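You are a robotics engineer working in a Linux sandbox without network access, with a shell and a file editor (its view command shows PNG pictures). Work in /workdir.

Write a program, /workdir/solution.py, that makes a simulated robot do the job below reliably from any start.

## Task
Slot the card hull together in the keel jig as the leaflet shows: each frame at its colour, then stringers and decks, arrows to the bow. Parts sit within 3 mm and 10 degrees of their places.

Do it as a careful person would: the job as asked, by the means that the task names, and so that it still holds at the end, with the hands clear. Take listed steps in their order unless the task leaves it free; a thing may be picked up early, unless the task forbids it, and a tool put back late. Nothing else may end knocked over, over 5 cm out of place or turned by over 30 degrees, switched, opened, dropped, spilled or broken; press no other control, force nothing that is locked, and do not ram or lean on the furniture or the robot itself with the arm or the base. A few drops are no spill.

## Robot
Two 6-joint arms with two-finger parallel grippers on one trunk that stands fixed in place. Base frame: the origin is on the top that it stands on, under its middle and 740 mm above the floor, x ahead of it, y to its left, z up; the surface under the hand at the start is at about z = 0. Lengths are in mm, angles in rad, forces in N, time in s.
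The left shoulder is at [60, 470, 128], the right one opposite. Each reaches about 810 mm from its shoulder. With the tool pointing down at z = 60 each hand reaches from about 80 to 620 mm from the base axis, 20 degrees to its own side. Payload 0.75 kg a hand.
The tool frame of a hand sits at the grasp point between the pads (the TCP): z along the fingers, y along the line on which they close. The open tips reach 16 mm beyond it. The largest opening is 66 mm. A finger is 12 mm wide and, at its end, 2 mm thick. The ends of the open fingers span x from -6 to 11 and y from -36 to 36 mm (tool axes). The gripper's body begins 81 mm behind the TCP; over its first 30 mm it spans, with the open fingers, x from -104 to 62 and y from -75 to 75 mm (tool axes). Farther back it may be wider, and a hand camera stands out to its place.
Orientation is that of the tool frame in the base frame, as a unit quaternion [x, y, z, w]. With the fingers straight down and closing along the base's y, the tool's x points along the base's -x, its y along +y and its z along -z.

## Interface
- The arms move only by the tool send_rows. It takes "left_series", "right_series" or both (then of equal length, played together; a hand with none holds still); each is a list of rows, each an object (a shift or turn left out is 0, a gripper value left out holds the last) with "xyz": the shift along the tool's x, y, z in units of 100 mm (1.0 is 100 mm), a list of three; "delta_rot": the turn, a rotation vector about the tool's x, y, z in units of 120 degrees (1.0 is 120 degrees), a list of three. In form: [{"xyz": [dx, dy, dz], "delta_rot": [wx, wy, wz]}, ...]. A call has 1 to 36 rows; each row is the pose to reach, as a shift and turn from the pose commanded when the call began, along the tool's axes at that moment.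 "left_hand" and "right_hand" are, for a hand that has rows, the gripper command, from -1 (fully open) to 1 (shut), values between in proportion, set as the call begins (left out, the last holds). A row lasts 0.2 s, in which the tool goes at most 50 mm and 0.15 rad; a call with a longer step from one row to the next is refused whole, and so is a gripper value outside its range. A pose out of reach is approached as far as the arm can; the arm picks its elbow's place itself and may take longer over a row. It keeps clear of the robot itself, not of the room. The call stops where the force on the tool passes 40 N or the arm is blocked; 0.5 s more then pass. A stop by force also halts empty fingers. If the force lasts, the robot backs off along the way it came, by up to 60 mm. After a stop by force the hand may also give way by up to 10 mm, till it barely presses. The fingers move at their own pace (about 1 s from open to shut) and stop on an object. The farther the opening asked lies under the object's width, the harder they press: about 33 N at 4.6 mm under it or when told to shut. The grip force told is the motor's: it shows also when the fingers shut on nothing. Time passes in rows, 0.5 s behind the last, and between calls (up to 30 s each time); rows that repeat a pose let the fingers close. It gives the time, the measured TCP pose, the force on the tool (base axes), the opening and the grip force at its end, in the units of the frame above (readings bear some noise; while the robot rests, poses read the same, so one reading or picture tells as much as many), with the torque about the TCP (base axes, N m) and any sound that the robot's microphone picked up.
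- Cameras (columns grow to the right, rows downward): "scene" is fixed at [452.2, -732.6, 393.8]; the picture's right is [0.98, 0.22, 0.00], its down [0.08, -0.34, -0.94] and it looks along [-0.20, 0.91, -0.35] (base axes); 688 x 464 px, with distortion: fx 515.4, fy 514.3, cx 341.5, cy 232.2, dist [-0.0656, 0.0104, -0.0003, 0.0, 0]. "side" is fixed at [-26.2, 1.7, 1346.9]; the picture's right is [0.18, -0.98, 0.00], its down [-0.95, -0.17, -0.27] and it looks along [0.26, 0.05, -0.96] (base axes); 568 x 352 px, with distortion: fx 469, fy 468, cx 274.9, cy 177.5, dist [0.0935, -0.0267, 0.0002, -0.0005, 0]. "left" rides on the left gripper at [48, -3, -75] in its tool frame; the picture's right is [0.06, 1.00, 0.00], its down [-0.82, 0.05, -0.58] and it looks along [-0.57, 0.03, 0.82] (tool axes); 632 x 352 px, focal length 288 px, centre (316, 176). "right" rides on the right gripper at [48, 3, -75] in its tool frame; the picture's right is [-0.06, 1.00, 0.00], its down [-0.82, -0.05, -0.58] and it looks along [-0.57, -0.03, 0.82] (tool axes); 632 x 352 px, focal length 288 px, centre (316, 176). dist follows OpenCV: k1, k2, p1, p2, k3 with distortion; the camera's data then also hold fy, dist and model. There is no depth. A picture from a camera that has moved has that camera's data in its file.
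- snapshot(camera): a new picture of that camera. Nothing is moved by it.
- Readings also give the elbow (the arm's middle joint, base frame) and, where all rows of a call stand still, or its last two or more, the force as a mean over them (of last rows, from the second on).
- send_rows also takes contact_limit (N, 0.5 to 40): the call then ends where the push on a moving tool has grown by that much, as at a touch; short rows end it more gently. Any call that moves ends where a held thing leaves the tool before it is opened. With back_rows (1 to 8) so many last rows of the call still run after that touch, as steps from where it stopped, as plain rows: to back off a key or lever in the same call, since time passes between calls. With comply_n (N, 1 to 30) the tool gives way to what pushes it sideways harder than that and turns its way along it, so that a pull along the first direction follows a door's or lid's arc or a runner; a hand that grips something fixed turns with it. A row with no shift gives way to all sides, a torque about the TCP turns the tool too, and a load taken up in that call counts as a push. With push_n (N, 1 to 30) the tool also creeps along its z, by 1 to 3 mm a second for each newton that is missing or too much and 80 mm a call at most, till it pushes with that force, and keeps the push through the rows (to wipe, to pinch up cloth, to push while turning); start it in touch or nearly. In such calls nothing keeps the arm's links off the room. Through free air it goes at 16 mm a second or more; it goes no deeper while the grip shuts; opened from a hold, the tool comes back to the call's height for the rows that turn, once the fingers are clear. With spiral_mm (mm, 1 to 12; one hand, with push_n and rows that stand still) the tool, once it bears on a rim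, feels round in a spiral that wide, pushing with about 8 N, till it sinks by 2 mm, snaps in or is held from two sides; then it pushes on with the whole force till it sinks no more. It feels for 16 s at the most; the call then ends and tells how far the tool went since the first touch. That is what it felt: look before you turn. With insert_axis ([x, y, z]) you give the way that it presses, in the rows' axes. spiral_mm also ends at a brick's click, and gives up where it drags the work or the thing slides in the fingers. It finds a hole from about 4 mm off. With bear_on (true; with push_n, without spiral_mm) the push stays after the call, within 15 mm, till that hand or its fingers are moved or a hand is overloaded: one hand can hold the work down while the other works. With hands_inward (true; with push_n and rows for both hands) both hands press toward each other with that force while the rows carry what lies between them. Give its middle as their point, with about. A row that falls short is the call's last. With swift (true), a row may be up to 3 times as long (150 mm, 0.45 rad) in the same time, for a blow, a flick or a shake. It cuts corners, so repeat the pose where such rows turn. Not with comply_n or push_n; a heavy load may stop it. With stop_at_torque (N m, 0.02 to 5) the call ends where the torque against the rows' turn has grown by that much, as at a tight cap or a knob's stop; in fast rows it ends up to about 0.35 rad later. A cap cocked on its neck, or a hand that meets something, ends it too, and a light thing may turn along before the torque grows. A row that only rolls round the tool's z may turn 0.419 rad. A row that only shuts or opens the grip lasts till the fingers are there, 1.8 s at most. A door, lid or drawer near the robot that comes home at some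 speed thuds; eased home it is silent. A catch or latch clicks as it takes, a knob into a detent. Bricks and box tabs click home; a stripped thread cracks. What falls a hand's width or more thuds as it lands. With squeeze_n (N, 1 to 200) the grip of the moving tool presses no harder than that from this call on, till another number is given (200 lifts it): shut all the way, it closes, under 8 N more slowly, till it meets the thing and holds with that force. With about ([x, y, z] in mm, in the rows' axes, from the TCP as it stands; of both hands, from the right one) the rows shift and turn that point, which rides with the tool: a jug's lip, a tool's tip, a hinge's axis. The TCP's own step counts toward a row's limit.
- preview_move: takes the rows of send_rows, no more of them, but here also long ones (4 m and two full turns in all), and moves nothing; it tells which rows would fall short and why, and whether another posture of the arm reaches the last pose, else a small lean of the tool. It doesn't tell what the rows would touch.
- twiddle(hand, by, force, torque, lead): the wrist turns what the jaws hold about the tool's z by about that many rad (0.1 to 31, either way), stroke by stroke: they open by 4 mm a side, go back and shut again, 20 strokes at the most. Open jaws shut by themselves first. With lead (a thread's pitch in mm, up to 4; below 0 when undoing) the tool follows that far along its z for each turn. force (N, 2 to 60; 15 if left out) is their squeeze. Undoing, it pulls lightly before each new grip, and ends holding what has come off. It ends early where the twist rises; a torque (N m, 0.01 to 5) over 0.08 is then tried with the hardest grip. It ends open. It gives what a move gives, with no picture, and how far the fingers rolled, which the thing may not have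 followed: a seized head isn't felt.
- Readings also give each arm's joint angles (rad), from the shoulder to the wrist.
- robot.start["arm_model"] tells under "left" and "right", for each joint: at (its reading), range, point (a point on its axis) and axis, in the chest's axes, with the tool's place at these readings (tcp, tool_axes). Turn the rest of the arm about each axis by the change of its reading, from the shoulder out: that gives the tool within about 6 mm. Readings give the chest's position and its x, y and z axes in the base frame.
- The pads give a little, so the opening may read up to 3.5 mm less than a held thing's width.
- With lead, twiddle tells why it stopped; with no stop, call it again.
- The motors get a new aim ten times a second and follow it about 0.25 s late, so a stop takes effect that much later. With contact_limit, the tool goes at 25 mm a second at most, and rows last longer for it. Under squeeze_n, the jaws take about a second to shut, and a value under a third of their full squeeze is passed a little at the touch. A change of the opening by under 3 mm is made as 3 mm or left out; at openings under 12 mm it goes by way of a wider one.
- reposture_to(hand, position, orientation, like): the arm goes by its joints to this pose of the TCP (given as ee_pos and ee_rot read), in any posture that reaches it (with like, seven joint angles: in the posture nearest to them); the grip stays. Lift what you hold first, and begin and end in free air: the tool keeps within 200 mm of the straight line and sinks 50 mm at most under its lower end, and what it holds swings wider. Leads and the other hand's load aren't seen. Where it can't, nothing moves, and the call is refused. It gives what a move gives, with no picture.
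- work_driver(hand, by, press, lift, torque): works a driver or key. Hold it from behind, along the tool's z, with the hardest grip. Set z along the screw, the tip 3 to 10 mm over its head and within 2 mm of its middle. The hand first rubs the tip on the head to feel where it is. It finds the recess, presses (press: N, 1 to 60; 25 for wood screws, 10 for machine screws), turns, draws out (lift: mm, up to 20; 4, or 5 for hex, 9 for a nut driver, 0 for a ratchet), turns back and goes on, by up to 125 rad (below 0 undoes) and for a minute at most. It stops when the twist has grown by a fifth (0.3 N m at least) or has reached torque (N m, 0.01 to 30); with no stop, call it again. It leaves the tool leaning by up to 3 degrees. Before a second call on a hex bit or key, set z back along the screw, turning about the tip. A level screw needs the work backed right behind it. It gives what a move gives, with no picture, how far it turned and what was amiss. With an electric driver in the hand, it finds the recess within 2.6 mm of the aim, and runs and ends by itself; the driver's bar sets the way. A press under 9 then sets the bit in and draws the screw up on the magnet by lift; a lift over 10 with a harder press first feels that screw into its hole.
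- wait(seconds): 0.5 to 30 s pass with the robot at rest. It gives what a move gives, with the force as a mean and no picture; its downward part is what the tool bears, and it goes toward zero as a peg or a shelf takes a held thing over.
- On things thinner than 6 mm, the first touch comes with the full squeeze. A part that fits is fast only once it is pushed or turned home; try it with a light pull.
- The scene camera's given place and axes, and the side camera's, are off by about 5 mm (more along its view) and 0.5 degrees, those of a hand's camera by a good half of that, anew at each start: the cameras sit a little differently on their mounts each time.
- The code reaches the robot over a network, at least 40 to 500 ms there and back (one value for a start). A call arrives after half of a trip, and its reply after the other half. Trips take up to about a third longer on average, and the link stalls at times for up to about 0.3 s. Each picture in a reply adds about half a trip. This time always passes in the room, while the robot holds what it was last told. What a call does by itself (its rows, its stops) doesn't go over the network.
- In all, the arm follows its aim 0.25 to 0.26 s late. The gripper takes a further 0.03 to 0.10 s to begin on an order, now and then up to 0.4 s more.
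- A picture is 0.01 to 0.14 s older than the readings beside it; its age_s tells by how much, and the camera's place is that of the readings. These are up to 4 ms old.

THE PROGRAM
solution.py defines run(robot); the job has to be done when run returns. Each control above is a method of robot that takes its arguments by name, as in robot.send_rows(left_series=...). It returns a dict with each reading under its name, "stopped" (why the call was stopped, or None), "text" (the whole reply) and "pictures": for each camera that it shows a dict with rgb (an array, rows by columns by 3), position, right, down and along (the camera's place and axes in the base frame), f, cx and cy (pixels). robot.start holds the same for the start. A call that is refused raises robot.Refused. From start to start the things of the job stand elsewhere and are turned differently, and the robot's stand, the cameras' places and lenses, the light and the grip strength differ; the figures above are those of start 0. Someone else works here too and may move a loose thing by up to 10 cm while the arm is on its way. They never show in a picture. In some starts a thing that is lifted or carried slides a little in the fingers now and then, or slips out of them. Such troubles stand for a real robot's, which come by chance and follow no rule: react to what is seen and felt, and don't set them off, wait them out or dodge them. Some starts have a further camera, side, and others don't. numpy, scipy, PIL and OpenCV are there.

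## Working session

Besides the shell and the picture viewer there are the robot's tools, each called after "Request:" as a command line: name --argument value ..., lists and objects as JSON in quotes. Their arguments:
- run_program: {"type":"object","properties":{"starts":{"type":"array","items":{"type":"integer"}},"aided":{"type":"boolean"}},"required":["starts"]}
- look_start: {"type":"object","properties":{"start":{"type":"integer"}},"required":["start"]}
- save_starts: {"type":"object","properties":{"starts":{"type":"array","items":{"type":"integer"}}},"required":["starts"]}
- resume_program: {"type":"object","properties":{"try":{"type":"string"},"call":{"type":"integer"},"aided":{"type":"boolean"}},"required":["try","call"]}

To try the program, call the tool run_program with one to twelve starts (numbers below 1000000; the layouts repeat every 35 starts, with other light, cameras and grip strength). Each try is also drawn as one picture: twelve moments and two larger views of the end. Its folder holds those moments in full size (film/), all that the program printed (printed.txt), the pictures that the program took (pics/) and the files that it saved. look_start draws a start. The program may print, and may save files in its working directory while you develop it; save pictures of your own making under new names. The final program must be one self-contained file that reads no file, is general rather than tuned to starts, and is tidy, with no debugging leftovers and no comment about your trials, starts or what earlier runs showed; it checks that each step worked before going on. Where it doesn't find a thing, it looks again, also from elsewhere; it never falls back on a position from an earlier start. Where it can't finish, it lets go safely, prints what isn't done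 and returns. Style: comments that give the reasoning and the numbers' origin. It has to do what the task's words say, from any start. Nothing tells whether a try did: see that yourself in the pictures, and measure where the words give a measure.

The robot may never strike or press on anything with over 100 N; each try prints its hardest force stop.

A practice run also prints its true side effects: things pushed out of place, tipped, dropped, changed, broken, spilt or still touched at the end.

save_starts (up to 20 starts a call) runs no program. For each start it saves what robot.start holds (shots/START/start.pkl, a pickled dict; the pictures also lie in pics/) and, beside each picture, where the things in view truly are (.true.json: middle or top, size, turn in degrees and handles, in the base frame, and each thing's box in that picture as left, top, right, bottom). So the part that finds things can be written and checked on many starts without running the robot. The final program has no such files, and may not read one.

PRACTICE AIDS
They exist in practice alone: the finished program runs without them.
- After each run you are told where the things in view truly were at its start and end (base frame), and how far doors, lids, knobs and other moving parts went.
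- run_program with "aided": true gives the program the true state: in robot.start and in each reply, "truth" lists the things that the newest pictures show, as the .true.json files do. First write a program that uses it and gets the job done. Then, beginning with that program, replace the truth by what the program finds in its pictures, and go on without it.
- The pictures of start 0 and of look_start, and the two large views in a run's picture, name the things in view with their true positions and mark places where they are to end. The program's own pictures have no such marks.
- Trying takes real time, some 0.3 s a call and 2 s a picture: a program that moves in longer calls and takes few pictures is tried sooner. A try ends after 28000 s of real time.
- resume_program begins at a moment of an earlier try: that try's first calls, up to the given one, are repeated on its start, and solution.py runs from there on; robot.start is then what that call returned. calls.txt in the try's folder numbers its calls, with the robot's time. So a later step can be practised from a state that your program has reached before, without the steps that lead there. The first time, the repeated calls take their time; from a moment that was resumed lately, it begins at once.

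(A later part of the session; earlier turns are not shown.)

```bash
cd /workdir && cat src/a_head.py src/b_models.py src/c_view.py src/d_world.py
```

```text
"""Slots the card hull together in the keel jig.

The slots are 0.6 mm wider than the card, while the hands lie millimetres and degrees from where
they are read. So nothing is done by readings alone. Models of the bench and the parts are laid over
the hand cameras' pictures, edge on edge, and one Kalman filter keeps what that tells about the arms
and the parts. While one hand sets a part in, the other watches from the side.

Lengths are in mm and angles in rad unless degrees are named. Poses are 4 x 4 matrices. The bench
frame has its origin on the table under the middle of the frame rack, y to the bow and z up.
"""
import itertools

import cv2
import numpy as np
from numpy.linalg import inv, norm, solve
from scipy.optimize import linear_sum_assignment
from scipy.spatial import ConvexHull


# ---------------------------------------------------------------- poses

UP = np.array([0.0, 0.0, 1.0])
DOWN = np.diag([-1.0, 1.0, -1.0])  # the tool with its fingers straight down


def skew(v):
    return np.array([[0, -v[2], v[1]], [v[2], 0, -v[0]], [-v[1], v[0], 0]], float)


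def rotation(vector):
    return cv2.Rodrigues(np.asarray(vector, float))[0]


def rotation_vector(matrix):
    q = quaternion(matrix)
    return q[:3] * 2 * np.arctan2(norm(q[:3]), q[3]) / max(norm(q[:3]), 1e-12)


def quaternion(m):
    """[x, y, z, w] with w >= 0, taken from the best conditioned row of the outer product."""
    trace = m[0, 0] + m[1, 1] + m[2, 2]
    outer = np.empty((4, 4))
    outer[:3, :3] = m + m.T + (1 - trace) * np.eye(3)
    outer[3] = outer[:, 3] = m[2, 1] - m[1, 2], m[0, 2] - m[2, 0], m[1, 0] - m[0, 1], 1 + trace
    q = outer[outer.diagonal().argmax()]
    return q / norm(q) * (1 if q[3] >= 0 else -1)


def from_quaternion(q):
    q = np.asarray(q, float) / norm(q)
    s = skew(q[:3])
    return np.eye(3) + 2 * q[3] * s + 2 * s @ s


def pose(turn=np.eye(3), at=(0, 0, 0)):
    m = np.eye(4)
    m[:3, :3], m[:3, 3] = turn, at
    return m


def shift(x=0.0, y=0.0, z=0.0):
    return pose(at=(x, y, z))


def turn(x=0.0, y=0.0, z=0.0):
    """The pose that turns by a rotation vector given in degrees."""
    return pose(rotation(np.radians([x, y, z])))


def nudge(twist):
    """The pose that shifts by twist[:3] and turns by twist[3:]."""
    return pose(rotation(twist[3:]), twist[:3])


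def difference(a, b):
    """The shift and turn that lead from pose a to pose b, in the axes that both are given in."""
    return np.r_[b[:3, 3] - a[:3, 3], rotation_vector(b[:3, :3] @ a[:3, :3].T)]


def adjoint(m):
    """Carries a twist from the axes of pose m to the axes that m is given in."""
    a = np.zeros((6, 6))
    a[:3, :3] = a[3:, 3:] = m[:3, :3]
    a[:3, 3:] = skew(m[:3, 3]) @ m[:3, :3]
    return a


def carry(m, points):
    return np.asarray(points) @ m[:3, :3].T + m[:3, 3]


def heading(m):
    """The turn of a pose about the vertical, in degrees; a lean does not count."""
    return np.degrees(np.arctan2(m[1, 0] - m[0, 1], m[0, 0] + m[1, 1]))


def spread(shifts, degrees):
    """Standard deviations of a pose: along x, y, z and about x, y, z."""
    return np.r_[np.broadcast_to(shifts, 3), np.radians(np.broadcast_to(degrees, 3))]


# ---------------------------------------------------------------- models

# Colours as the cameras give them on faces that look up; upright faces are about half as bright.
# 'none' stands for whatever hides things and has no colour to rely on.
PAINT = dict(none=(128, 128, 128), table=(235, 205, 150), mat=(65, 113, 80), wood=(190, 152, 90),
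             block=(200, 165, 100), card=(175, 150, 92), flute=(148, 137, 100), grey=(180, 188, 154),
             steel=(220, 220, 190), red=(220, 52, 38), orange=(222, 102, 26), yellow=(235, 180, 28),
             green=(26, 120, 75), teal=(50, 170, 150), blue=(57, 117, 205), purple=(110, 65, 125),
             pink=(238, 130, 130), black=(46, 45, 37), white=(225, 235, 208), lawn=(44, 170, 112),
             slate=(155, 163, 146), ink=(30, 30, 30))

# The kit's dimensions, here and in the functions below, are measured from close pictures of it,
# to about 0.2 mm. All card is 4 thick and all slots are 4.6 wide, most with a mouth 2.5 wider a side.
# Frames in the leaflet's order, bow to stern: half-widths at the top, 20 up, and at the foot.
FRAMES = dict(red=(21, 17.2, 10), orange=(32, 26, 17), yellow=(39, 32.5, 20), green=(44, 37.4, 23),
              teal=(46, 40, 25), blue=(46, 40.6, 26.7), purple=(45, 39.9, 27), pink=(42, 37.2, 25),
              black=(38, 33.3, 22))
UNSLOTTED = ('red', 'orange', 'black')  # the stringers end between orange and black
STATIONS = {colour: 145 - 42 * i for i, colour in enumerate(FRAMES)}  # slots along the keel
TABS = (166, 124, 82, -2, -44, -86, -128, -170)
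# Decks in the leaflet's order: colour, half-widths along it, its two slots, its place along the keel.
DECKS = dict(bow=('red', [(31.5, -52), (21, -11), (2, 52)], (10, -32), 156),
             fore=('white', [(46, -62), (44.3, -21), (39.2, 21), (32.3, 62)], (42, -42), 40),
             middle=('lawn', [(45, -41), (46, 0), (46, 41)], (21, -21), -65),
             stern=('slate', [(36.1, -51), (38, -32), (42, 10), (45, 51)], (31, -11), -159))
JIG_X = -118
KEEL_SEAT = shift(JIG_X, 5, 14)
KEEL_REST = shift(138, 5, 6)
STRINGER_RESTS = (shift(74, 0, 6), shift(106, 0, 6))
RACK_SLOTS = [shift(0, y, 6) for y in range(-160, 161, 40)]


class Shape:
    """Flat faces with a paint each, and the edges at which they meet."""

    def __init__(self):
        self.faces, self.paints, self.normals, self.lifts, self.edges = [], [], [], [], []

    def face(self, points, paint, normal, lift=0.0):
        self.faces.append(np.asarray(points, float))
        self.paints.append(paint)
        self.normals.append(normal)
        self.lifts.append(lift)  # a print is drawn this far over what it is printed on
        return len(self.faces) - 1

    def prism(self, outline, axis, low, high, paint, rim=None):
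        outline = np.array(outline, float)
        ahead = np.roll(outline, -1, 0)
        sense = np.sign(np.sum(outline[:, 0] * ahead[:, 1] - outline[:, 1] * ahead[:, 0]))
        a, b = np.insert(outline, axis, low, 1), np.insert(outline, axis, high, 1)
        foot, top = self.face(a, paint, -np.eye(3)[axis]), self.face(b, paint, np.eye(3)[axis])
        for i, d in enumerate(ahead - outline):
            j = (i + 1) % len(outline)
            normal = np.insert(sense * np.array([d[1], -d[0]]) / norm(d), axis, 0)
            side = self.face([a[i], a[j], b[j], b[i]], rim or paint, normal)
            self.edges += [(a[i], a[j], foot, side), (b[i], b[j], top, side), (a[j], b[j], side, top + 1 + j)]
        return self

    def box(self, x, y, z, paint):
        return self.prism(rectangle(x, y), 2, *z, paint)

    def mark(self, outline, axis, at, paint, facing=1, lift=0.3):
        points = np.insert(np.array(outline, float), axis, at, 1)
        face = self.face(points, paint, facing * np.eye(3)[axis], lift)
        self.edges += [(points[i - 1], points[i], face, face) for i in range(len(points))]
        return self

    def screen(self, points):
        """A convex body that only hides what lies behind it."""
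        points = np.array(points, float)
        hull = ConvexHull(points)
        for corners, plane in zip(hull.simplices, hull.equations):
            self.face(points[corners], 'none', plane[:3])
        return self

    def done(self):
        self.corners = np.vstack(self.faces)
        self.cuts = np.cumsum([0] + [len(face) for face in self.faces])
        self.normals, self.lifts = np.array(self.normals, float), np.array(self.lifts)
        self.colours = np.array([PAINT[paint] for paint in self.paints], float)
        self.starts, self.ends = (np.array([e[k] for e in self.edges]).reshape(-1, 3) for k in (0, 1))
        self.between = np.array([e[2:] for e in self.edges], int).reshape(-1, 2)
        return self


def rectangle(x, y):
    return [(x[0], y[0]), (x[1], y[0]), (x[1], y[1]), (x[0], y[1])]


def mirrored(half):
    return half + [(-across, along) for across, along in half[::-1]]


def notch(middle, top, depth):
    """A slot with its mouth, as part of an outline that runs towards lower numbers."""
    return [(middle + x, top - z) for x, z in mirrored([(4.8, 0), (2.3, 4), (2.3, depth)])]


def bench_shape():
    shape = Shape()

    def cheeks(axis, middle, span, foot, top):
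        for side in (-1, 1):
            outline = [(2.3, foot), (11.5, foot), (11.5, top), (5.3, top), (2.3, top - 3.5)]
            shape.prism([(middle + side * x, z) for x, z in outline], axis, *span, 'block')

    def screw(x, y, z):
        corners = np.arange(6) * np.pi / 3
        shape.mark(np.c_[x + 3.8 * np.cos(corners), y + 3.8 * np.sin(corners)], 2, z + 0.5, 'steel')

    shape.face(np.insert(rectangle((-900, 900), (-900, 900)), 2, 0, 1), 'table', UP, -0.3)
    shape.mark(rectangle((-180, 170), (-360, 360)), 2, 0, 'mat', lift=0)
    shape.screen([(x, y, z) for x, z in ((160, 0), (310, 260), (310, 0)) for y in (-200, 200)])  # leaflet
    # The jig: a board with three pairs of cheeks, a stop at each end and the arrow to the bow.
    shape.box((JIG_X - 32, JIG_X + 32), (-218, 202), (0, 14), 'wood')
    for y in (-165, 3, 129):
        cheeks(1, JIG_X, (y - 10, y + 10), 14, 31)
    for stop in ([(-215.7, 14), (-205.6, 14), (-205.6, 28), (-209.6, 32), (-215.7, 32)],
                 [(179.7, 14), (191.7, 14), (191.7, 24), (186.6, 24)]):
        shape.prism(stop, 0, JIG_X - 12, JIG_X + 12, 'block')
    shape.mark([(JIG_X - 28, 176), (JIG_X - 14, 176), (JIG_X - 21, 191)], 2, 14, 'red', lift=0.1)
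    # The rack of the frames, and the two rests of the stringers and the keel.
    shape.box((-35, 35), (-186, 186), (0, 6), 'wood')
    for slot in RACK_SLOTS:
        cheeks(0, slot[1, 3], (-25, 25), 6, 22)
    for side in (-1, 1):
        for x, y, z in ((JIG_X + 22 * side, -206, 14), (JIG_X + 22 * side, 190, 14),
                        (29 * side, -180, 6), (29 * side, 180, 6)):
            screw(x, y, z)
        span = (95 * side - 11, 95 * side + 11)
        shape.box((60, 152), span, (0, 6), 'wood')
        for x, top in ((74, 13), (106, 13), (138, 24)):
            cheeks(1, x, span, 6, top)
    return shape.done()


# Each part has its origin in the middle of its lower edge or face, and the bench's axes when seated.

def keel_shape():
    shape, outline = Shape(), [(-210, 0), (174, 0), (210, 52)]
    for colour, y in STATIONS.items():
        if y + 21 in TABS:
            outline += [(y + 21 + d, z) for d, z in mirrored([(6, 52), (6, 55.5), (3.5, 60)])]
        outline += notch(y, 52, 26)
        for side in (-1, 1):
            shape.mark(rectangle((y - 8, y + 8), (8.5, 24.5)), 0, 2 * side, colour, side)
    return shape.prism(outline + [(-210, 52)], 0, -2, 2, 'card', 'flute').done()


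def frame_shape(colour):
    top, waist, foot = FRAMES[colour]
    half = [(2.3, 24), (2.3, 4), (4.8, 0), (foot, 0), (waist, 20), (top, 50)]
    if colour not in UNSLOTTED:
        half += notch(22, 50, 16)
    return Shape().prism(mirrored(half), 1, -2, 2, colour).done()


def stringer_shape():
    return Shape().prism(mirrored([(139.5, 0), (142.5, 3), (142.5, 16)]), 0, -2, 2, 'grey', 'flute').done()


def deck_shape(name):
    paint, side, slots, _ = DECKS[name]
    shape = Shape().prism(mirrored(side), 2, 0, 4, paint, 'flute')
    for y in slots:
        shape.mark(rectangle((-2.3, 2.3), (y - 6.3, y + 6.3)), 2, 4, 'none')
    if name != 'bow':  # the bow deck's own point is its arrow
        shape.mark([(-3.7, slots[0] + 8.3), (3.7, slots[0] + 8.3), (0, slots[0] + 16)], 2, 4, 'ink')
    knob = np.mean(slots)
    return shape.box((-12, 12), (knob - 9, knob + 9), (4, 19), 'block').done()


# The middle of the fingertips in the tool frame, and three straight edges of a finger that its own
# camera sees in outline (y counts from the pad). Both are measured from the hand cameras' pictures.
TIP = np.array([3.3, 0.0, 15.8])
FINGER_EDGES = (((17.4, 21.5, -29), (9.2, 4.5, 11)), ((6, 0, 15.84), (0, 0, 15.84)),
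                ((-2.2, 0.2, 14), (-19, 4.9, -33)))


def finger_shape(side):
    """A finger, grown by 1 mm so that no edge is sought right at its rim."""
    wedge = [(x, y, 17) for x in (-2.5, 9.2) for y in (-0.8, 3.2)]
    knee = [(21.2, 5, -43), (21.2, 28.5, -43), (-24.5, 5, -44), (-24.5, 28.5, -44)]
    root = [(x, y, z) for x, z in ((24, -43), (32, -52), (32, -66), (-32, -66), (-25, -44)) for y in (5, 42)]
    flip = (1, side, 1)
    return Shape().screen(np.multiply(wedge + knee, flip)).screen(np.multiply(root, flip)).done()


def gripper_shape():
    """The gripper's body and wrist, as the other cameras see them."""
    return Shape().screen(list(itertools.product((-104, 62), (-75, 75), (-81, -130)))).screen(
        list(itertools.product((-40, 40), (-40, 40), (-130, -240)))).done()


# ---------------------------------------------------------------- pictures

NEAR = 8.0  # nothing nearer to a camera is drawn
# From the logarithms of red, green and blue to brightness and two hues. A shadow changes only the first.
HUES = np.array([[1, 1, 1], [1, -1, 0], [1, 1, -2]]) / np.sqrt([[3], [2], [6]])


def hues_of(rgb):
    return (np.log(np.add(rgb, 10.0)) @ HUES.T).astype(np.float32)


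def cut_near(corners):
    kept = []
    for a, b in zip(corners, np.roll(corners, -1, 0)):
        if a[2] >= NEAR:
            kept.append(a)
        if (a[2] >= NEAR) != (b[2] >= NEAR):
            kept.append(a + (b - a) * (NEAR - a[2]) / (b[2] - a[2]))
    return np.array(kept)


def sample(image, pixels):
    return cv2.remap(image, pixels.astype(np.float32), None, cv2.INTER_LINEAR, borderMode=cv2.BORDER_REPLICATE)


class Picture:
    """A picture freed from its lens's distortion."""

    def __init__(self, data):
        self.focal, self.centre = data['f'], np.array([data['cx'], data['cy']]) - 0.5
        self.read = pose(from_quaternion(quaternion(np.array([data['right'], data['down'], data['along']]).T)),
                         data['position'])
        self.rgb = np.ascontiguousarray(data['rgb'])
        if data.get('dist') is not None:
            lens, ideal = (np.array([[self.focal, 0, self.centre[0]], [0, fy, self.centre[1]], [0, 0, 1]])
                           for fy in (data.get('fy', self.focal), self.focal))
            self.rgb = cv2.undistort(self.rgb, lens, np.array(data['dist'], float), None, ideal)
        self.size = np.array(self.rgb.shape[1::-1])
        self.smooth = cv2.GaussianBlur(self.rgb.astype(np.float32), (0, 0), 0.6)
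        self.hues = hues_of(self.smooth)

    def pixels(self, points):
        return self.focal * points[..., :2] / np.maximum(points[..., 2:], NEAR) + self.centre

    def slopes(self, points, normals):
        """How far the pictures of points move along the normals under a twist in the camera's axes."""
        j = self.focal / points[:, 2:] * np.c_[normals, -np.sum(normals * points[:, :2], 1) / points[:, 2]]
        return np.c_[j, np.cross(points, j)]

< truncated lines 345-455 >
...)[i]
        return [v[seen] for v in (carry(inv(place), points), pixels, across, expected, fellows)]


# ---------------------------------------------------------------- the filter

class Body:
    """A shape whose pose the filter keeps: on the bench or, if it has a holder, in that hand or body."""

    def __init__(self, world, name, shape):
        self.world, self.name, self.shape = world, name, shape
        self.index = world.reserve(np.ones(6))
        self.anchor = self.holder = None  # no anchor: its place isn't known

    def put(self, anchor, doubt, about=(0, 0, 0)):
        self.anchor = anchor
        self.world.forget(self.index, spread(0.01, 0.01))
        self.loosen(doubt, about)

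    def loosen(self, doubt, about=(0, 0, 0)):
        """Allows that it has shifted, or turned about one of its points, since it was last seen."""
        spreading = adjoint(shift(*about)) * doubt
        self.world.covariance[np.ix_(self.index, self.index)] += spreading @ spreading.T

    def stress(self, points):
        """How much each of its edge points counts in a fit."""
        return 1.0

    def own(self):
        return self.anchor @ nudge(self.world.x[self.index])

    def locate(self):
        """Its pose on the bench, and the twist that each of the filter's states gives that."""
        frame, slopes = self.holder.locate() if self.holder else (np.eye(4), self.world.blank())
        place = frame @ self.own()
        slopes[:, self.index] = adjoint(place)
        return place, slopes

    @property
    def place(self):
        return self.locate()[0]


class FixedCamera:
    def __init__(self, world, picture):
        self.world, self.read = world, picture.read
        self.index = world.reserve(spread((5, 5, 10), 0.5))  # as far off as the task says

    def camera(self):
        base, slopes = self.world.base()
        place = base @ self.read @ nudge(self.world.x[self.index])
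        slopes[:, self.index] = adjoint(place)
        return place, slopes


def climb(score, covariance, random, counts, keep=25):
    """The best twist under a Gaussian prior, by drawing ever closer round the best draws.

    score(twists, stage) rates many twists at once; it should judge more sharply at later stages.
    """
    values, axes = np.linalg.eigh(covariance)
    scale = axes * np.sqrt(np.maximum(values, 0))
    best, scatter = np.zeros((1, 6)), 1.3 * np.eye(6)
    for stage, count in enumerate(counts):
        draws = best[random.integers(len(best), size=count)] + random.normal(size=(count, 6)) @ scatter
        draws[:len(best)] = best
        marks = score(draws @ scale.T, stage) - 0.003 * np.sum(draws**2, 1)
        best = draws[np.argsort(-marks)[:keep]]
        scatter = 0.5 * np.linalg.cholesky(np.cov(best.T) + 1e-5 * np.eye(6)).T
    return scale @ best[0]


def least_steps(slopes, covariance):
    """The least unlikely steps of the state that bring about each of six twists."""
    gain = covariance @ slopes.T
    return gain @ inv(slopes @ gain + 1e-10 * np.eye(6))


class World:
    """What is known of the bench, the arms and the parts: one state x with its covariance."""

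    def __init__(self):
        self.x, self.covariance = np.zeros(0), np.zeros((0, 0))
        self.random = np.random.default_rng(0)
        self.hands, self.parts = [], []
        # The search for the bench starts in the middle of what both arms reach, and is wide.
        self.stand, self.index = shift(350, 50), self.reserve(spread((60, 80, 1), (0.15, 0.15, 4)))
        self.bench = Body(self, 'bench', bench_shape())
        self.bench.put(np.eye(4), np.zeros(6))
        self.edges = []  # what the last fit found of each body in each picture

    def reserve(self, doubt):
        first, count = len(self.x), len(doubt)
        self.x, self.covariance = np.pad(self.x, (0, count)), np.pad(self.covariance, (0, count))
        index = np.arange(first, first + count)
        self.forget(index, doubt)
        return index

    def forget(self, index, doubt, kept=0.0):
        """Lets states fade to zero, where they have the given doubt; kept is the share that stays."""
        self.x[index] *= kept
        self.covariance[index] *= kept
        self.covariance[:, index] *= kept
        self.unsettle(index, doubt * np.sqrt(1 - kept**2))

    def unsettle(self, index, doubt):
        self.covariance[index, index] += doubt**2

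    def blank(self):
        return np.zeros((6, len(self.x)))

    def base(self):
        """The robot's base in the bench frame, and its slopes."""
        slopes = self.blank()
        slopes[:, self.index] = -np.eye(6)
        return inv(self.stand @ nudge(self.x[self.index])), slopes

    def bodies(self):
        return [self.bench] + [part for part in self.parts if part.anchor is not None]

    def screens(self, viewer):
        return [item for hand in self.hands for item in hand.screens(hand is not viewer)]

    def draw(self, picture, viewer, extra=(), without=()):
        items = [(body.shape, body.place) for body in self.bodies() if body not in without]
        return Drawing(picture, viewer.camera()[0], list(extra) + items + self.screens(viewer))

    def shows(self, picture, viewer, body):
        """Whether enough of a body is in view to seek it."""
        return len(self.draw(picture, viewer).edges(self.bodies().index(body))[0]) >= 30

    def relative(self, body, camera):
        """A body's pose in a camera's axes, and the slopes of that."""
        (place, slopes), back = body.locate(), inv(camera[0])
        return back @ place, adjoint(back) @ (slopes - camera[1])

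    def lock(self, picture, viewer):
        """Brings the model roughly onto a picture that it is far from, by the hues of whole faces."""
        camera = viewer.camera()
        drawing = Drawing(picture, camera[0], [(body.shape, body.place) for body in self.bodies()])
        faces, points = drawing.surface(4)
        # The table's far reaches are left out: the model knows nothing of what stands there.
        near = (np.abs(carry(camera[0], points)[:, :2] + (25, 0)) < (215, 400)).all(1)
        chosen = self.random.permutation(np.flatnonzero(near))[:700]
        if len(chosen) < 100:
            return
        points, wanted = points[chosen].astype(np.float32), (drawing.hues[faces[chosen]] * (0.3, 1, 1)).astype(np.float32)
        free = (Drawing(picture, camera[0], self.screens(viewer)).face < 0).astype(np.float32)[..., None]
        free[[0, -1]] = free[:, [0, -1]] = 0
        blurs = (7, 5, 3.5, 2.5, 2, 1.5, 1.5)
        layers = {b: cv2.GaussianBlur(np.dstack([picture.hues * np.float32((0.3, 1, 1)) * free, free]), (0, 0), b)
                  for b in set(blurs)}

        def likeness(twists, stage):
            v, w = (part[:, None].astype(np.float32) for part in (twists[:, :3], twists[:, 3:]))
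            step = v + np.cross(w, points)
            seen = sample(layers[blurs[stage]], picture.pixels(points + step + np.cross(w, step) / 2))
            weight = seen[..., 3:]
            seen, total = seen[..., :3] / np.maximum(weight, 0.05), weight.sum(1, keepdims=True) + 1
            a, b = (c - np.sum(weight * c, 1, keepdims=True) / total for c in (seen, wanted))
            ab, aa, bb = (np.sum(weight * c, (1, 2)) for c in (a * b, a * a, b * b))
            return ab / np.sqrt(aa * bb + 1e-6) * np.minimum(1, total.ravel() / 250)

        slopes = self.relative(self.bench, camera)[1]
        twist = climb(likeness, slopes @ self.covariance @ slopes.T, self.random, (1500, 600, 400, 400, 300, 300, 300))
        self.x += least_steps(slopes, self.covariance) @ twist

    def measure(self, views, bodies, covariance, widest):
        """Seeks steps of colour across the model's edges, each body's as far as it is in doubt."""
        found = []
        for picture, viewer in views:
            drawing, camera = self.draw(picture, viewer), viewer.camera()
            for index, body in enumerate(self.bodies()):
                if body not in bodies or not len(body.shape.edges) or not len((edges := drawing.edges(index))[0]):
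                    continue
                points, pixels, normals, expected, fellows = edges
                place, slopes = self.relative(body, camera)
                rows = picture.slopes(carry(place, points), normals)
                doubt = np.sqrt(np.sum(rows @ (slopes @ covariance @ slopes.T) * rows, 1))
                reach = int(np.clip(3 * np.percentile(doubt, 80) + 3, 3, widest))
                offsets, weights = picture.steps(pixels, normals, expected, reach)
                # Points on one edge share its error in the model, so many count little more than a few.
                worth = body.stress(points) / (1 + fellows / 10)
                found.append(dict(picture=picture, viewer=viewer, body=body, points=points, pixels=pixels,
                                  normals=normals, offsets=offsets, weights=weights, worth=worth,
                                  rows=rows, slopes=slopes, doubt=doubt))
        return found

    def search(self, found, covariance):
        """Moves the first body, and all that goes with it, to where most edges meet a step."""
        if sum(len(f['rows']) for f in found) < 8:
            return
        lead = found[0]['slopes']
        steps = least_steps(lead, covariance)
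        rows = np.vstack([f['rows'] @ (f['slopes'] @ steps) for f in found]).astype(np.float32)
        offsets, weights, worth, doubt = (np.concatenate([f[key] for f in found]).astype(np.float32)
                                          for key in ('offsets', 'weights', 'worth', 'doubt'))
        some = self.random.choice(len(rows), min(len(rows), 250), replace=False, p=worth / worth.sum())
        rows, offsets, weights = rows[some], offsets[some].T, weights[some].T
        widths = np.geomspace(np.clip(0.5 * np.median(doubt), 1, 3), 0.8, 5).tolist()

        def met(twists, stage):
            moved = twists.astype(np.float32) @ rows.T
            return np.max([w / (1 + ((o - moved) / widths[stage]) ** 2) for o, w in zip(offsets, weights)], 0).mean(1)

        self.x += steps @ climb(met, lead @ covariance @ lead.T, self.random, (1200, 500, 300, 300, 300))

    def refine(self, found, prior, widths):
        """Gauss-Newton steps on the edges and the prior. Gives the covariance that results."""
        known = information = inv(self.covariance)
        for width in widths:
            information, pull = known.copy(), known @ (prior - self.x)
            for f in found:
                place, slopes = self.relative(f['body'], f['viewer'].camera())
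                points = carry(place, f['points'])
                gone = np.sum((f['picture'].pixels(points) - f['pixels']) * f['normals'], 1)
                miss, firm = match(f['offsets'] - gone[:, None], f['weights'], width)
                f['support'] = np.average(firm, weights=f['worth'])
                rows = f['picture'].slopes(points, f['normals'])
                weighted = rows.T * firm * f['worth'] / width**2
                information += slopes.T @ (weighted @ rows) @ slopes
                pull += slopes.T @ (weighted @ miss)
            self.x += solve(information, pull)
        return inv(information)

    def fit(self, views, doubtful, far):
        """Moves the state onto some pictures. Gives the covariance that goes with it, and the edges."""
        prior, covariance, fixed = self.x.copy(), self.covariance, []
        steady = [body for body in self.bodies() if body not in doubtful and body.holder is None]
        for picture, viewer in views:
            if far:
                self.lock(picture, viewer)
                slopes = self.relative(self.bench, viewer.camera())[1]
                covariance = inv(inv(covariance) + slopes.T @ np.diag(spread(6, 1) ** -2) @ slopes)
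            found = self.measure([(picture, viewer)], steady, covariance, 14)
            self.search(found, covariance)
            fixed += self.measure([(picture, viewer)], steady, covariance, 5) if far else found
            covariance = self.refine(fixed, prior, (1.5, 1.5, 1, 1))
        # The doubtful bodies are sought one by one, once the rest is in place, in all pictures at once.
        for body in doubtful:
            riders = [rider for rider in self.bodies() if rider.holder is body and rider not in doubtful]
            self.search(self.measure(views, [body] + riders, covariance, 24), covariance)
        found = self.measure(views, self.bodies(), covariance, 4)
        return self.refine(found, prior, (1.5, 1.2, 1, 0.8, 0.8, 0.8)), found

    def supports(self, body, fewest=12):
        """The share of a body's edge points that the last fit bore out, in each picture that shows it.

        Under 22 points in all tell nothing: so few find some edges anywhere.
        """
        found = [f for f in self.edges if f['body'] is body and len(f['rows']) >= fewest]
        return [f['support'] for f in found] if sum(len(f['rows']) for f in found) >= 22 else []

    def see(self, views, doubtful=(), far=False):
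        """Takes pictures in, each with its viewer, and tells if they fitted.

        A true fit bears out 55 to 80 % of the edges and a false one under half, so a poor fit is tried
        again from farther off and the best is kept. A glimpse of the bench is too little to judge by.
        """
        prior, fits = self.x, []
        for attempt in range(4):
            self.x = prior.copy()
            covariance, self.edges = self.fit(views, doubtful, far or attempt > 1)
            support = min(self.supports(self.bench, 80), default=0.0 if attempt else 1.0)
            fits.append((support, self.x, covariance, self.edges))
            if support > 0.55:
                break
        support, self.x, covariance, self.edges = max(fits, key=lambda fit: fit[0])
        if support < 0.35:
            self.x = prior
            return False
        self.covariance = (covariance + covariance.T) / 2
        return True

    def seek(self, views, part, guesses, about=(0, 0, 0), least=0.42, enough=0.55, also=()):
        """Fits a part from guesses at its pose, each with its doubt, and tells if the best one is borne out.

        Wrong fits reach a support of about 0.35. The first fit that has enough of it is taken. The likelier
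        guesses come first, so a later one has to do better by more than the scatter of a fit, 0.03.
        """
        x, covariance = self.x, self.covariance
        best = 0.0, part.anchor, x, covariance
        for guess, doubt in guesses:
            self.x, self.covariance = x.copy(), covariance.copy()
            part.put(guess, doubt, about)
            supports = self.see(views, [*also, part]) and self.supports(part) or [0.0]
            if min(supports) > least and np.mean(supports) > best[0] + 0.03:
                best = np.mean(supports), guess, self.x, self.covariance
            if min(supports) > enough:
                break
        merit, part.anchor, self.x, self.covariance = best
        return merit > 0
```

```bash
cd /workdir && cat src/e_hand.py src/f_room.py src/g_rig.py
```

```text
# ---------------------------------------------------------------- the arms

JOINTS = [0, 1, 3, 4, 5, 6]  # the third of the seven readings is no joint
WRIST = 200.0                # from the wrist's axes to the TCP
WANDER = spread(1.5, 0.4)    # what the joints' zero errors leave unexplained of a hand's pose


class Chain:
    """An arm's joints, from the robot's own description of them."""

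    def __init__(self, model, chest):
        self.zero, self.limits = np.array(model['at'])[JOINTS], np.array(model['range'])[JOINTS]
        self.points, axes = carry(chest, np.array(model['point'])[JOINTS]), np.array(model['axis'])[JOINTS] @ chest[:3, :3].T
        self.axes = axes / norm(axes, axis=1, keepdims=True)
        self.tool = chest @ pose(from_quaternion(quaternion(np.array(model['tool_axes']).T)), model['tcp'])

    def forward(self, q):
        """The tool's pose, and the joints' places and axes."""
        m, places, axes = np.eye(4), [], []
        for point, axis, angle in zip(self.points, self.axes, q - self.zero):
            places.append(m[:3, :3] @ point + m[:3, 3])
            axes.append(m[:3, :3] @ axis)
            r = rotation(axis * angle)
            m = m @ pose(r, point - r @ point)
        return m @ self.tool, np.array(places), np.array(axes)

    def inverse(self, goal, q):
        """The joints for a pose, on from those given; None if it is out of reach."""
        for _ in range(25):
            now, places, axes = self.forward(q)
            miss = difference(now, goal)
            if norm(miss[:3]) < 0.02 and norm(miss[3:]) < 1e-4:
                return q
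            step = solve(np.vstack([np.cross(axes, now[:3, 3] - places).T, axes.T]) + 1e-9 * np.eye(6), miss)
            q = q + step * min(1, 0.5 / np.abs(step).max())
            if q[2] < self.limits[2, 0]:
                break
        return None

    def reach(self, goal):
        """The joints for a pose, with the elbow up and the wrist unwound; None if it is out of reach."""
        q, wrist = self.zero.copy(), carry(goal, (0, 0, -WRIST)) - self.points[0]
        now = self.tool[:3, 3] - self.points[0]
        q[0] += np.arctan2(np.cross(now, wrist) @ self.axes[0], now[:2] @ wrist[:2])
        tool, _, axes = self.forward(q)
        q[5] += np.radians(heading(goal @ inv(tool))) * np.sign(axes[5, 2])
        q = self.inverse(goal, q)
        return None if q is None else (q + np.pi) % (2 * np.pi) - np.pi

    def play(self, q):
        """The middle and the half-width of the band in which friction holds each joint off its command.

        Measured by moving the joints to and fro. The shoulder's band grows with the lever it carries.
        """
        tool, places, axes = self.forward(q)
        lever = -np.cross(axes[1], tool[:3, 3] - places[1])[2]
        return (np.array([0, 0.053 * (lever - 70), 7.3, 0, 0, 0]) / 1000,
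                np.array([2.3, 6 + 0.028 * lever, 8.5, 3.1, 4.4, 2.8]) / 1000)

    def room(self, q):
        """How far the nearest joint is from its stop, or the wrist or the elbow from being nearly straight."""
        return min(np.min(q - self.limits[:, 0]), np.min(self.limits[:, 1] - q), q[4] - 0.15, q[2] - 0.15)


def mount_from_fingers(picture, mount, opening):
    """The camera's pose in the tool frame, from the outline of the open fingers against the bench."""
    lines = [np.linspace(a, b, 4 + int(norm(np.subtract(a, b)) / 2.5)) + (0, opening / 2, 0) for a, b in FINGER_EDGES]
    lines += [line[::-1] * (1, -1, 1) for line in lines]

    def outline(camera):
        pixels = [picture.pixels(carry(inv(camera), line)) for line in lines]
        runs = [(u[-1] - u[0]) / norm(u[-1] - u[0]) for u in pixels]
        normals = [np.tile((-run[1], run[0]), (len(u), 1)) for run, u in zip(runs, pixels)]
        return carry(inv(camera), np.vstack(lines)), np.vstack(pixels), np.vstack(normals)

    # First a grid of shifts, four times as wide as the mounts scatter: it gets brighter across the outline.
    light = cv2.GaussianBlur(np.log(picture.smooth.max(2) + 15), (0, 0), 1.5)
    slope = np.dstack([cv2.Sobel(light, -1, 1, 0), cv2.Sobel(light, -1, 0, 1)]) / 8
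    points, _, normals = outline(mount)
    shifts = np.array(list(itertools.product(np.linspace(-8, 8, 23), np.linspace(-8, 8, 23), np.linspace(-14, 14, 21))))
    marks = np.tanh(np.sum(sample(slope, picture.pixels(points - shifts[:, None])) * normals, 2) / 0.08).mean(1)
    error = np.r_[shifts[marks.argmax()], 0, 0, 0]
    known = np.diag(spread((2, 2, 4), 0.2) ** -2)
    for width in (3, 2, 1.5, 1, 0.8, 0.8):
        points, pixels, normals = outline(mount @ nudge(error))
        miss, firm = match(*picture.steps(pixels, normals, np.tile((2.0, 0, 0), (len(pixels), 1)), 5), width)
        rows = -picture.slopes(points, normals)
        error += solve(rows.T * firm @ rows + known, rows.T @ (firm * miss) - known @ error)
    return mount @ nudge(error)


class Hand:
    """One arm: where it truly is, by its readings and the filter, and what it was last told."""

    def __init__(self, world, name, start):
        self.world, self.name, self.side = world, name, 1 if name == 'left' else -1
        chest = pose(from_quaternion(quaternion(np.array(start['chest axes']).T)), start['chest position'])
        self.chain = Chain(start['arm_model'][name], chest)
        self.zeros = world.reserve(np.full(6, 0.04))  # they turn the tool by the task's 2 to 6 degrees
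        self.wander = world.reserve(WANDER)
        self.fingers, self.gripper = [finger_shape(side) for side in (-1, 1)], gripper_shape()
        self.sent = self.seen_at = self.cache = None
        self.shut = False       # whether the fingers were last told to shut
        self.lag = np.zeros(6)  # what the joints trail by, beyond what play() expects
        self.take(start)
        self.mount = self.told_mount = inv(self.read) @ Picture(start['pictures'][name]).read

    def take(self, reply):
        self.read = pose(from_quaternion(reply[self.name + '_ee_rot']), reply[self.name + '_ee_pos'])
        self.opening = reply[self.name + '_opening']
        # The joint readings come in steps of 1.5 mrad; the pose is read more finely.
        coarse = np.array(reply[self.name + '_joint angles'])[JOINTS]
        fine = self.chain.inverse(self.read, coarse)
        self.q = coarse if fine is None else fine

    def take_picture(self, picture):
        """The joints creep after a move, so the picture's own pose is newer than the last readings."""
        self.read = picture.read @ inv(self.told_mount)
        fine = self.chain.inverse(self.read, self.q)
        self.q = self.q if fine is None else fine

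    def age(self):
        """Lets the filter know how far the arm has moved since it last took part in a picture."""
        if self.seen_at is not None:
            gone = difference(self.seen_at, self.read)
            gone = np.hypot(norm(gone[:3]), 150 * norm(gone[3:]))
            self.world.forget(self.wander, WANDER, min(0.995, np.exp(-0.5 * (gone / 120) ** 2)))
        self.seen_at = self.read

    def locate(self):
        """The tool's pose on the bench, and its slopes."""
        x = self.world.x
        key = np.r_[self.q, x[self.world.index], x[self.zeros], x[self.wander], len(x)].tobytes()
        if self.cache is None or self.cache[0] != key:
            base, slopes = self.world.base()
            tool, places, axes = self.chain.forward(self.q + x[self.zeros])
            tool = base @ tool @ nudge(x[self.wander])
            slopes[:, self.zeros] = adjoint(base) @ np.vstack([np.cross(places, axes).T, axes.T])
            slopes[:, self.wander] = adjoint(tool)
            self.cache = key, tool, slopes
        return self.cache[1], self.cache[2].copy()

    @property
    def tool(self):
        return self.locate()[0]

    def camera(self):
        tool, slopes = self.locate()
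        return tool @ self.mount, slopes

    def joints(self, tool, near=None):
        """What the joints must read for the tool to be truly there on the bench; None if they can't."""
        x = self.world.x
        goal = inv(self.world.base()[0]) @ tool @ inv(nudge(x[self.wander]))
        q = self.chain.reach(goal) if near is None else self.chain.inverse(goal, near + x[self.zeros])
        return None if q is None else q - x[self.zeros]

    def commands(self, path):
        """The poses to command so that the joints, trailing as they do, pass through those of the path.

        A joint that is to move is led by the edge of its band. One that is to stay gets the middle.
        """
        poses, way = [], np.zeros(6)
        for before, q in zip([self.q] + path, path):
            way = np.clip(way + (q - before) / 0.001, -1, 1)
            middle, half = self.chain.play(q)
            poses.append(self.chain.forward(q - middle - self.lag + way * half)[0])
        return poses, np.abs(way) == 1

    def screens(self, whole):
        fingers = [(shape, self.tool @ shift(y=side * self.opening / 2)) for shape, side in zip(self.fingers, (-1, 1))]
        return fingers + [(self.gripper, self.tool)] * whole


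# ---------------------------------------------------------------- room to move

# Balls (x, y, z, radius) that hold the fingers, the body with its camera and bracket, and the wrist.
BALLS = np.array([(0, 0, -25, 45), (0, 42, -100, 42), (0, -42, -100, 42), (-70, 0, -105, 45), (45, 0, -90, 35),
                  (0, 0, -150, 45), (0, 0, -WRIST, 45)], float)
BODY = np.array(list(itertools.product((-104, -20, 62), (-75, 0, 75), (-81,))), float)  # its underside, as in the task
HULL_TOP = 74.0  # the keel's tabs in the jig
KNOB_TOP = 85.0  # the knobs of the seated decks: nothing on the bench is higher
WALL = 558.0     # the wall along the bench's left end, where the table meets it in the pictures


def between(a, b, step=22.0, rounds=0):
    """Poses from a (left out) straight to b; rounds adds whole turns about the vertical."""
    yaw = heading(b @ inv(a)) + 360 * rounds
    lean = rotation_vector((turn(z=-yaw) @ b @ inv(a))[:3, :3])
    count = int(np.ceil(max(norm(b[:3, 3] - a[:3, 3]) / step, np.hypot(np.radians(yaw), norm(lean)) / 0.1, 1)))
    return [pose(turn(z=yaw * t)[:3, :3] @ rotation(lean * t) @ a[:3, :3], a[:3, 3] + (b - a)[:3, 3] * t)
            for t in np.arange(1, count + 1) / count]


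def raised(m, by):
    return shift(z=by) @ m


def rocked(tool, x, y, roll):
    """The tool turned about its wrist and rolled about itself, in degrees: the big joints stay."""
    wrist = carry(tool, (0, 0, -WRIST))
    return shift(*wrist) @ turn(x, y) @ shift(*-wrist) @ tool @ turn(z=roll)


def balls(hand, tool, q):
    """The whole arm as balls on the bench."""
    _, shoulder, elbow = carry(hand.world.base()[0], hand.chain.forward(q)[1][:3])
    links = np.vstack([np.linspace(shoulder, elbow, 5), np.linspace(elbow, carry(tool, (0, 0, -WRIST)), 6)[1:-1]])
    return np.vstack([np.c_[carry(tool, BALLS[:, :3]), BALLS[:, 3]], np.c_[links, np.full(len(links), 45)]])


def balls_of(part, place):
    """A part as a row of balls along its y."""
    low, high = part.shape.corners.min(0), part.shape.corners.max(0)
    middles = np.linspace(low, high, 9) * (0, 1, 0) + (low + high) / 2 * (1, 0, 1)
    return np.c_[carry(place, middles), np.full(9, np.hypot(*(high - low)[::2]) / 2)]


def apart(a, b):
    return np.min(norm(a[:, None, :3] - b[:, :3], axis=2) - a[:, None, 3] - b[:, 3])


def off_wall(balls):
    return np.min(WALL - balls[:, 1] - balls[:, 3])


def aloft(hand, tool, by):
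    """The tool raised. Where that would swing the elbow back to the wall, it goes away from the foot too."""
    out = (tool[:3, 3] - carry(hand.world.base()[0], hand.chain.points[0])) * (1, 1, 0)
    for slant in (0, 0.4, 0.8, 1.2):
        high = shift(*by * (UP + slant * out / norm(out))) @ tool
        # Farther out than 350 the upper arm leans forward.
        if norm(out) > 350 or (q := hand.joints(high)) is None or off_wall(balls(hand, high, q)) > 45:
            break
    return high


def clearance(hand, tool, q, others=()):
    """The least gap from an arm to the bench's things, the wall, the mast, its own foot and other balls."""
    own, base, body = balls(hand, tool, q), hand.world.base()[0], carry(tool, BODY)
    # The hull with 25 to spare all round. Elsewhere the hands only come low over cheeks, 24 high at most.
    over_hull = (np.abs(body[:, :2] - KEEL_SEAT[:2, 3]) < (71, 235)).all(1)
    # The leaflet stands from x = 160 and leans back by 30 degrees; it is 400 wide.
    leaflet = np.maximum((own[:, :3] - (160, 0, 0)) @ (-0.866, 0, 0.5), np.abs(own[:, 1]) - 200) - own[:, 3]
    gaps = [np.min(body[:, 2] - np.where(over_hull, HULL_TOP, 24)) + 10, leaflet.min() + 10, off_wall(own)]
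    # The robot's own guard, asked by previews, keeps the body's two wings 30 farther off the foot than the rest.
    foot = np.where((BALLS[:, 1] != 0) & (own[:len(BALLS), 2] < 200), 85, 55)
    for axis, radius in ((base[:2, 3], 25), (carry(base, hand.chain.points[0])[:2], foot)):
        gaps.append(np.min(norm(own[:len(BALLS), :2] - axis, axis=1) - BALLS[:, 3] - radius))
    return min(gaps + [apart(own, other) for other in others])


def ease(hand, tools, others=()):
    """How well an arm can take all these poses: 1 is ample, 0 not at all."""
    room = air = bend = 1.0
    for tool in tools:
        q = hand.joints(tool)
        if q is None:
            return 0.0
        # 0.36 rad to the stops and 55 mm of air are all that is of use; a fifth or so is the least.
        room = min(room, hand.chain.room(q) / 0.3 - 0.2)
        air = min(air, (clearance(hand, tool, q, others) - 15) / 40)
        # The straighter the elbow, the more force its friction reads as: under 0.8 rad, up to the 40 N stop.
        bend = min(bend, (q[2] - 0.3) / 0.6)
        if min(room, air, bend) < 0.05:
            return 0.0
    return np.sqrt(room * air) * bend**2


def trace(hand, tools, q):
    """The joints along some poses, on from q; None if the arm can't follow them."""
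    path = []
    for tool in tools:
        q = hand.joints(tool, q)
        if q is None or hand.chain.room(q) < 0:
            return None
        path.append(q)
    return path


def route(hand, goal, others):
    """A joint path at height to the goal: straight if that is clear, else by a point on the arm's own side."""
    start, end = hand.tool, hand.joints(goal)
    if end is None:
        return None
    need = min(15, clearance(hand, start, hand.q, others) - 3, clearance(hand, goal, end, others) - 3)
    height = max(start[2, 3], goal[2, 3])
    stops = [carry(hand.world.base()[0], (x, y * hand.side, height + z))
             for z in (0, 60) for x, y in ((260, 180), (320, 260), (240, 80), (300, 380))]
    for stop, rounds in itertools.product([None] + stops, (0, 1, -1)):
        tools = between(start, goal, rounds=rounds)
        if stop is not None:
            half = pose(tools[len(tools) // 2][:3, :3], stop)
            tools = between(start, half) + between(half, goal)
        path = trace(hand, tools, hand.q)
        if path and all(clearance(hand, tool, q, others) >= need for tool, q in zip(tools, path)):
            return path
    return None


def grip(point, facing, lean):
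    """The tool with its tips at a point, its camera looking along facing and its fingers leaning that way."""
    axes = (turn(z=facing) @ turn(y=-lean))[:3, :3] @ DOWN
    return pose(axes, point - axes @ TIP)


def gaze(hand, point, facing, distance, height):
    """The tool with its camera at that distance and height from a point, which shows over the fingers."""
    lean = np.degrees(np.arctan2(distance, height)) - 28  # the camera looks 35 degrees off the fingers
    axes = grip(np.zeros(3), facing, lean)[:3, :3]
    return pose(axes, point + carry(turn(z=facing), (-distance, 0, height)) - axes @ hand.mount[:3, 3])


# ---------------------------------------------------------------- the robot

class Trouble(Exception):
    """A step didn't work."""


class Rig:
    """The robot's calls, with the world kept up to date."""

    def __init__(self, robot):
        self.robot, self.world = robot, World()
        self.hands = self.world.hands = [Hand(self.world, name, robot.start) for name in ('left', 'right')]

    def other(self, hand):
        return self.hands[hand is self.hands[0]]

    def rest_of(self, hand):
        """The other arm and its load, as something to keep clear of."""
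        other = self.other(hand)
        return [balls(other, other.tool, other.q)] + [balls_of(p, p.place) for p in self.world.parts if p.holder is other]

    def call(self, control, **arguments):
        try:
            reply = getattr(self.robot, control)(**arguments)
        except self.robot.Refused as refusal:
            raise Trouble(f'the robot refused a call: {refusal}') from refusal
        for hand in self.hands:
            hand.take(reply)
        return reply

    def anchor(self, hand):
        """Rows count from the commanded pose, which isn't read. This sets it without moving the hand."""
        aim = hand.commands([hand.q])[0][0]
        try:
            self.call('reposture_to', hand=hand.name, position=aim[:3, 3].tolist(),
                      orientation=quaternion(aim[:3, :3]).tolist(), like=np.insert(hand.q, 2, 0).tolist())
        except Trouble:
            aim = hand.read
        hand.sent = aim

    def follow(self, hand, path, opening=None, squeeze=200, step=35.0, free=True):
        """Takes the joints along a path. free tells that the hand touches nothing on the way.

        A joint that turns back has its command jump across its band. Done in one row, that would make it
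        overshoot by up to 7 mm, so the jump is spread over rows that are little longer than the path's.
        """
        if hand.sent is None:
            self.anchor(hand)
        aims, led = hand.commands(path)
        aims = [m for a, b in zip([hand.sent] + aims, aims) for m in between(a, b, 1.3 * step)]
        jaws = {}
        if opening is not None:
            hand.shut = opening == 0
            jaws = {hand.name + '_hand': float(np.clip(1 - opening / 33, -1, 1)), 'squeeze_n': squeeze}
        for first in range(0, len(aims), 36):
            steps = [inv(hand.sent) @ aim for aim in aims[first:first + 36]]
            rows = [dict(xyz=(m[:3, 3] / 100).tolist(), delta_rot=(np.degrees(rotation_vector(m[:3, :3])) / 120).tolist())
                    for m in steps]
            reply = self.call('send_rows', **{hand.name + '_series': rows}, **jaws)
            if reply['stopped'] or 'out of reach' in reply['text']:
                hand.sent = None
                raise Trouble(f'the {hand.name} arm stopped: {reply["stopped"] or "out of reach"}')
            hand.sent = hand.sent @ steps[-1]
        if free:  # each call has a scatter of its own, so only a fifth of a miss is put down to the joints
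            hand.lag += 0.2 * led * np.clip(hand.q - path[-1], -0.01, 0.01)

    def go(self, hand, *goals, step=22.0, **how):
        """Moves straight from goal to goal."""
        tools = [m for a, b in zip((hand.tool,) + goals, goals) for m in between(a, b, step)]
        path = trace(hand, tools, hand.q)
        if path is None:
            raise Trouble(f'the {hand.name} arm does not reach')
        self.follow(hand, path + path[-1:], step=step, **how)

    def travel(self, hand, goal, **how):
        path = route(hand, goal, self.rest_of(hand))
        if path is None:
            raise Trouble(f'the {hand.name} arm finds no way')
        self.follow(hand, path + path[-1:], **how)

    def jaws(self, hand, opening, squeeze=200):
        """Opens or shuts the fingers, which take up to 1.4 s, while the arm stays."""
        self.follow(hand, [hand.q] * 6, opening, squeeze, free=False)

    def view(self, hand):
        picture = Picture(self.robot.snapshot(camera=hand.name)['pictures'][hand.name])
        hand.take_picture(picture)
        for each in self.hands:
            each.age()
        return picture, hand

    def look(self, hand):
        """Takes a picture with a hand's camera into the filter."""
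        view = self.view(hand)
        if not self.world.see([view]):
            raise Trouble(f'the {hand.name} camera does not make out the bench')
        return view

    def take_stand(self, hand, stands, others=()):
        """Takes an empty hand to the first of some poses that suits the arm and is clear of the others."""
        others = self.rest_of(hand) + list(others)
        for least, tool in itertools.product((0.75, 0.4, 0.15), stands):
            if tool[2, 3] > KNOB_TOP + 28 and ease(hand, [tool], others) > least:
                if path := route(hand, tool, self.rest_of(hand)):
                    return self.follow(hand, path, 66)
        raise Trouble(f'the {hand.name} arm finds no place to look from')

    def stand_by(self, hand, point, facings, others=()):
        """Has a hand watch a point from the side, from as near as may be to one of the facings."""
        views = sorted(itertools.product(facings, (0, 20, -20, 40, -40), (190, 230, 280, 340, 420), (120, 170)),
                       key=lambda view: abs(view[1]) / 90 + view[2] / 300 + view[3] / 600)
        self.take_stand(hand, [gaze(hand, point, facing + off, *rest) for facing, off, *rest in views], others)

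    def overlook(self, hand, point, height, facings=range(-180, 180, 45)):
        """Has a hand look down on a point. It turns as little as it can."""
        now = heading(hand.tool @ pose(DOWN))
        stands = [gaze(hand, point, facing, height * slant, height) for slant in (0.35, 0.7, 0, 1.1)
                  for facing in sorted(facings, key=lambda facing: abs((facing - now + 180) % 360 - 180))]
        if min(apart(balls(hand, stands[0], hand.q), other) for other in self.rest_of(hand)) < 60:
            self.withdraw(self.other(hand))
        self.take_stand(hand, stands)

    def withdraw(self, hand):
        """Takes an empty hand up and to its own side."""
        point = carry(self.world.base()[0], (260, 300 * hand.side, 200))
        self.take_stand(hand, [grip(point, facing * hand.side, 0) for facing in (-45, 0, -90)])
```

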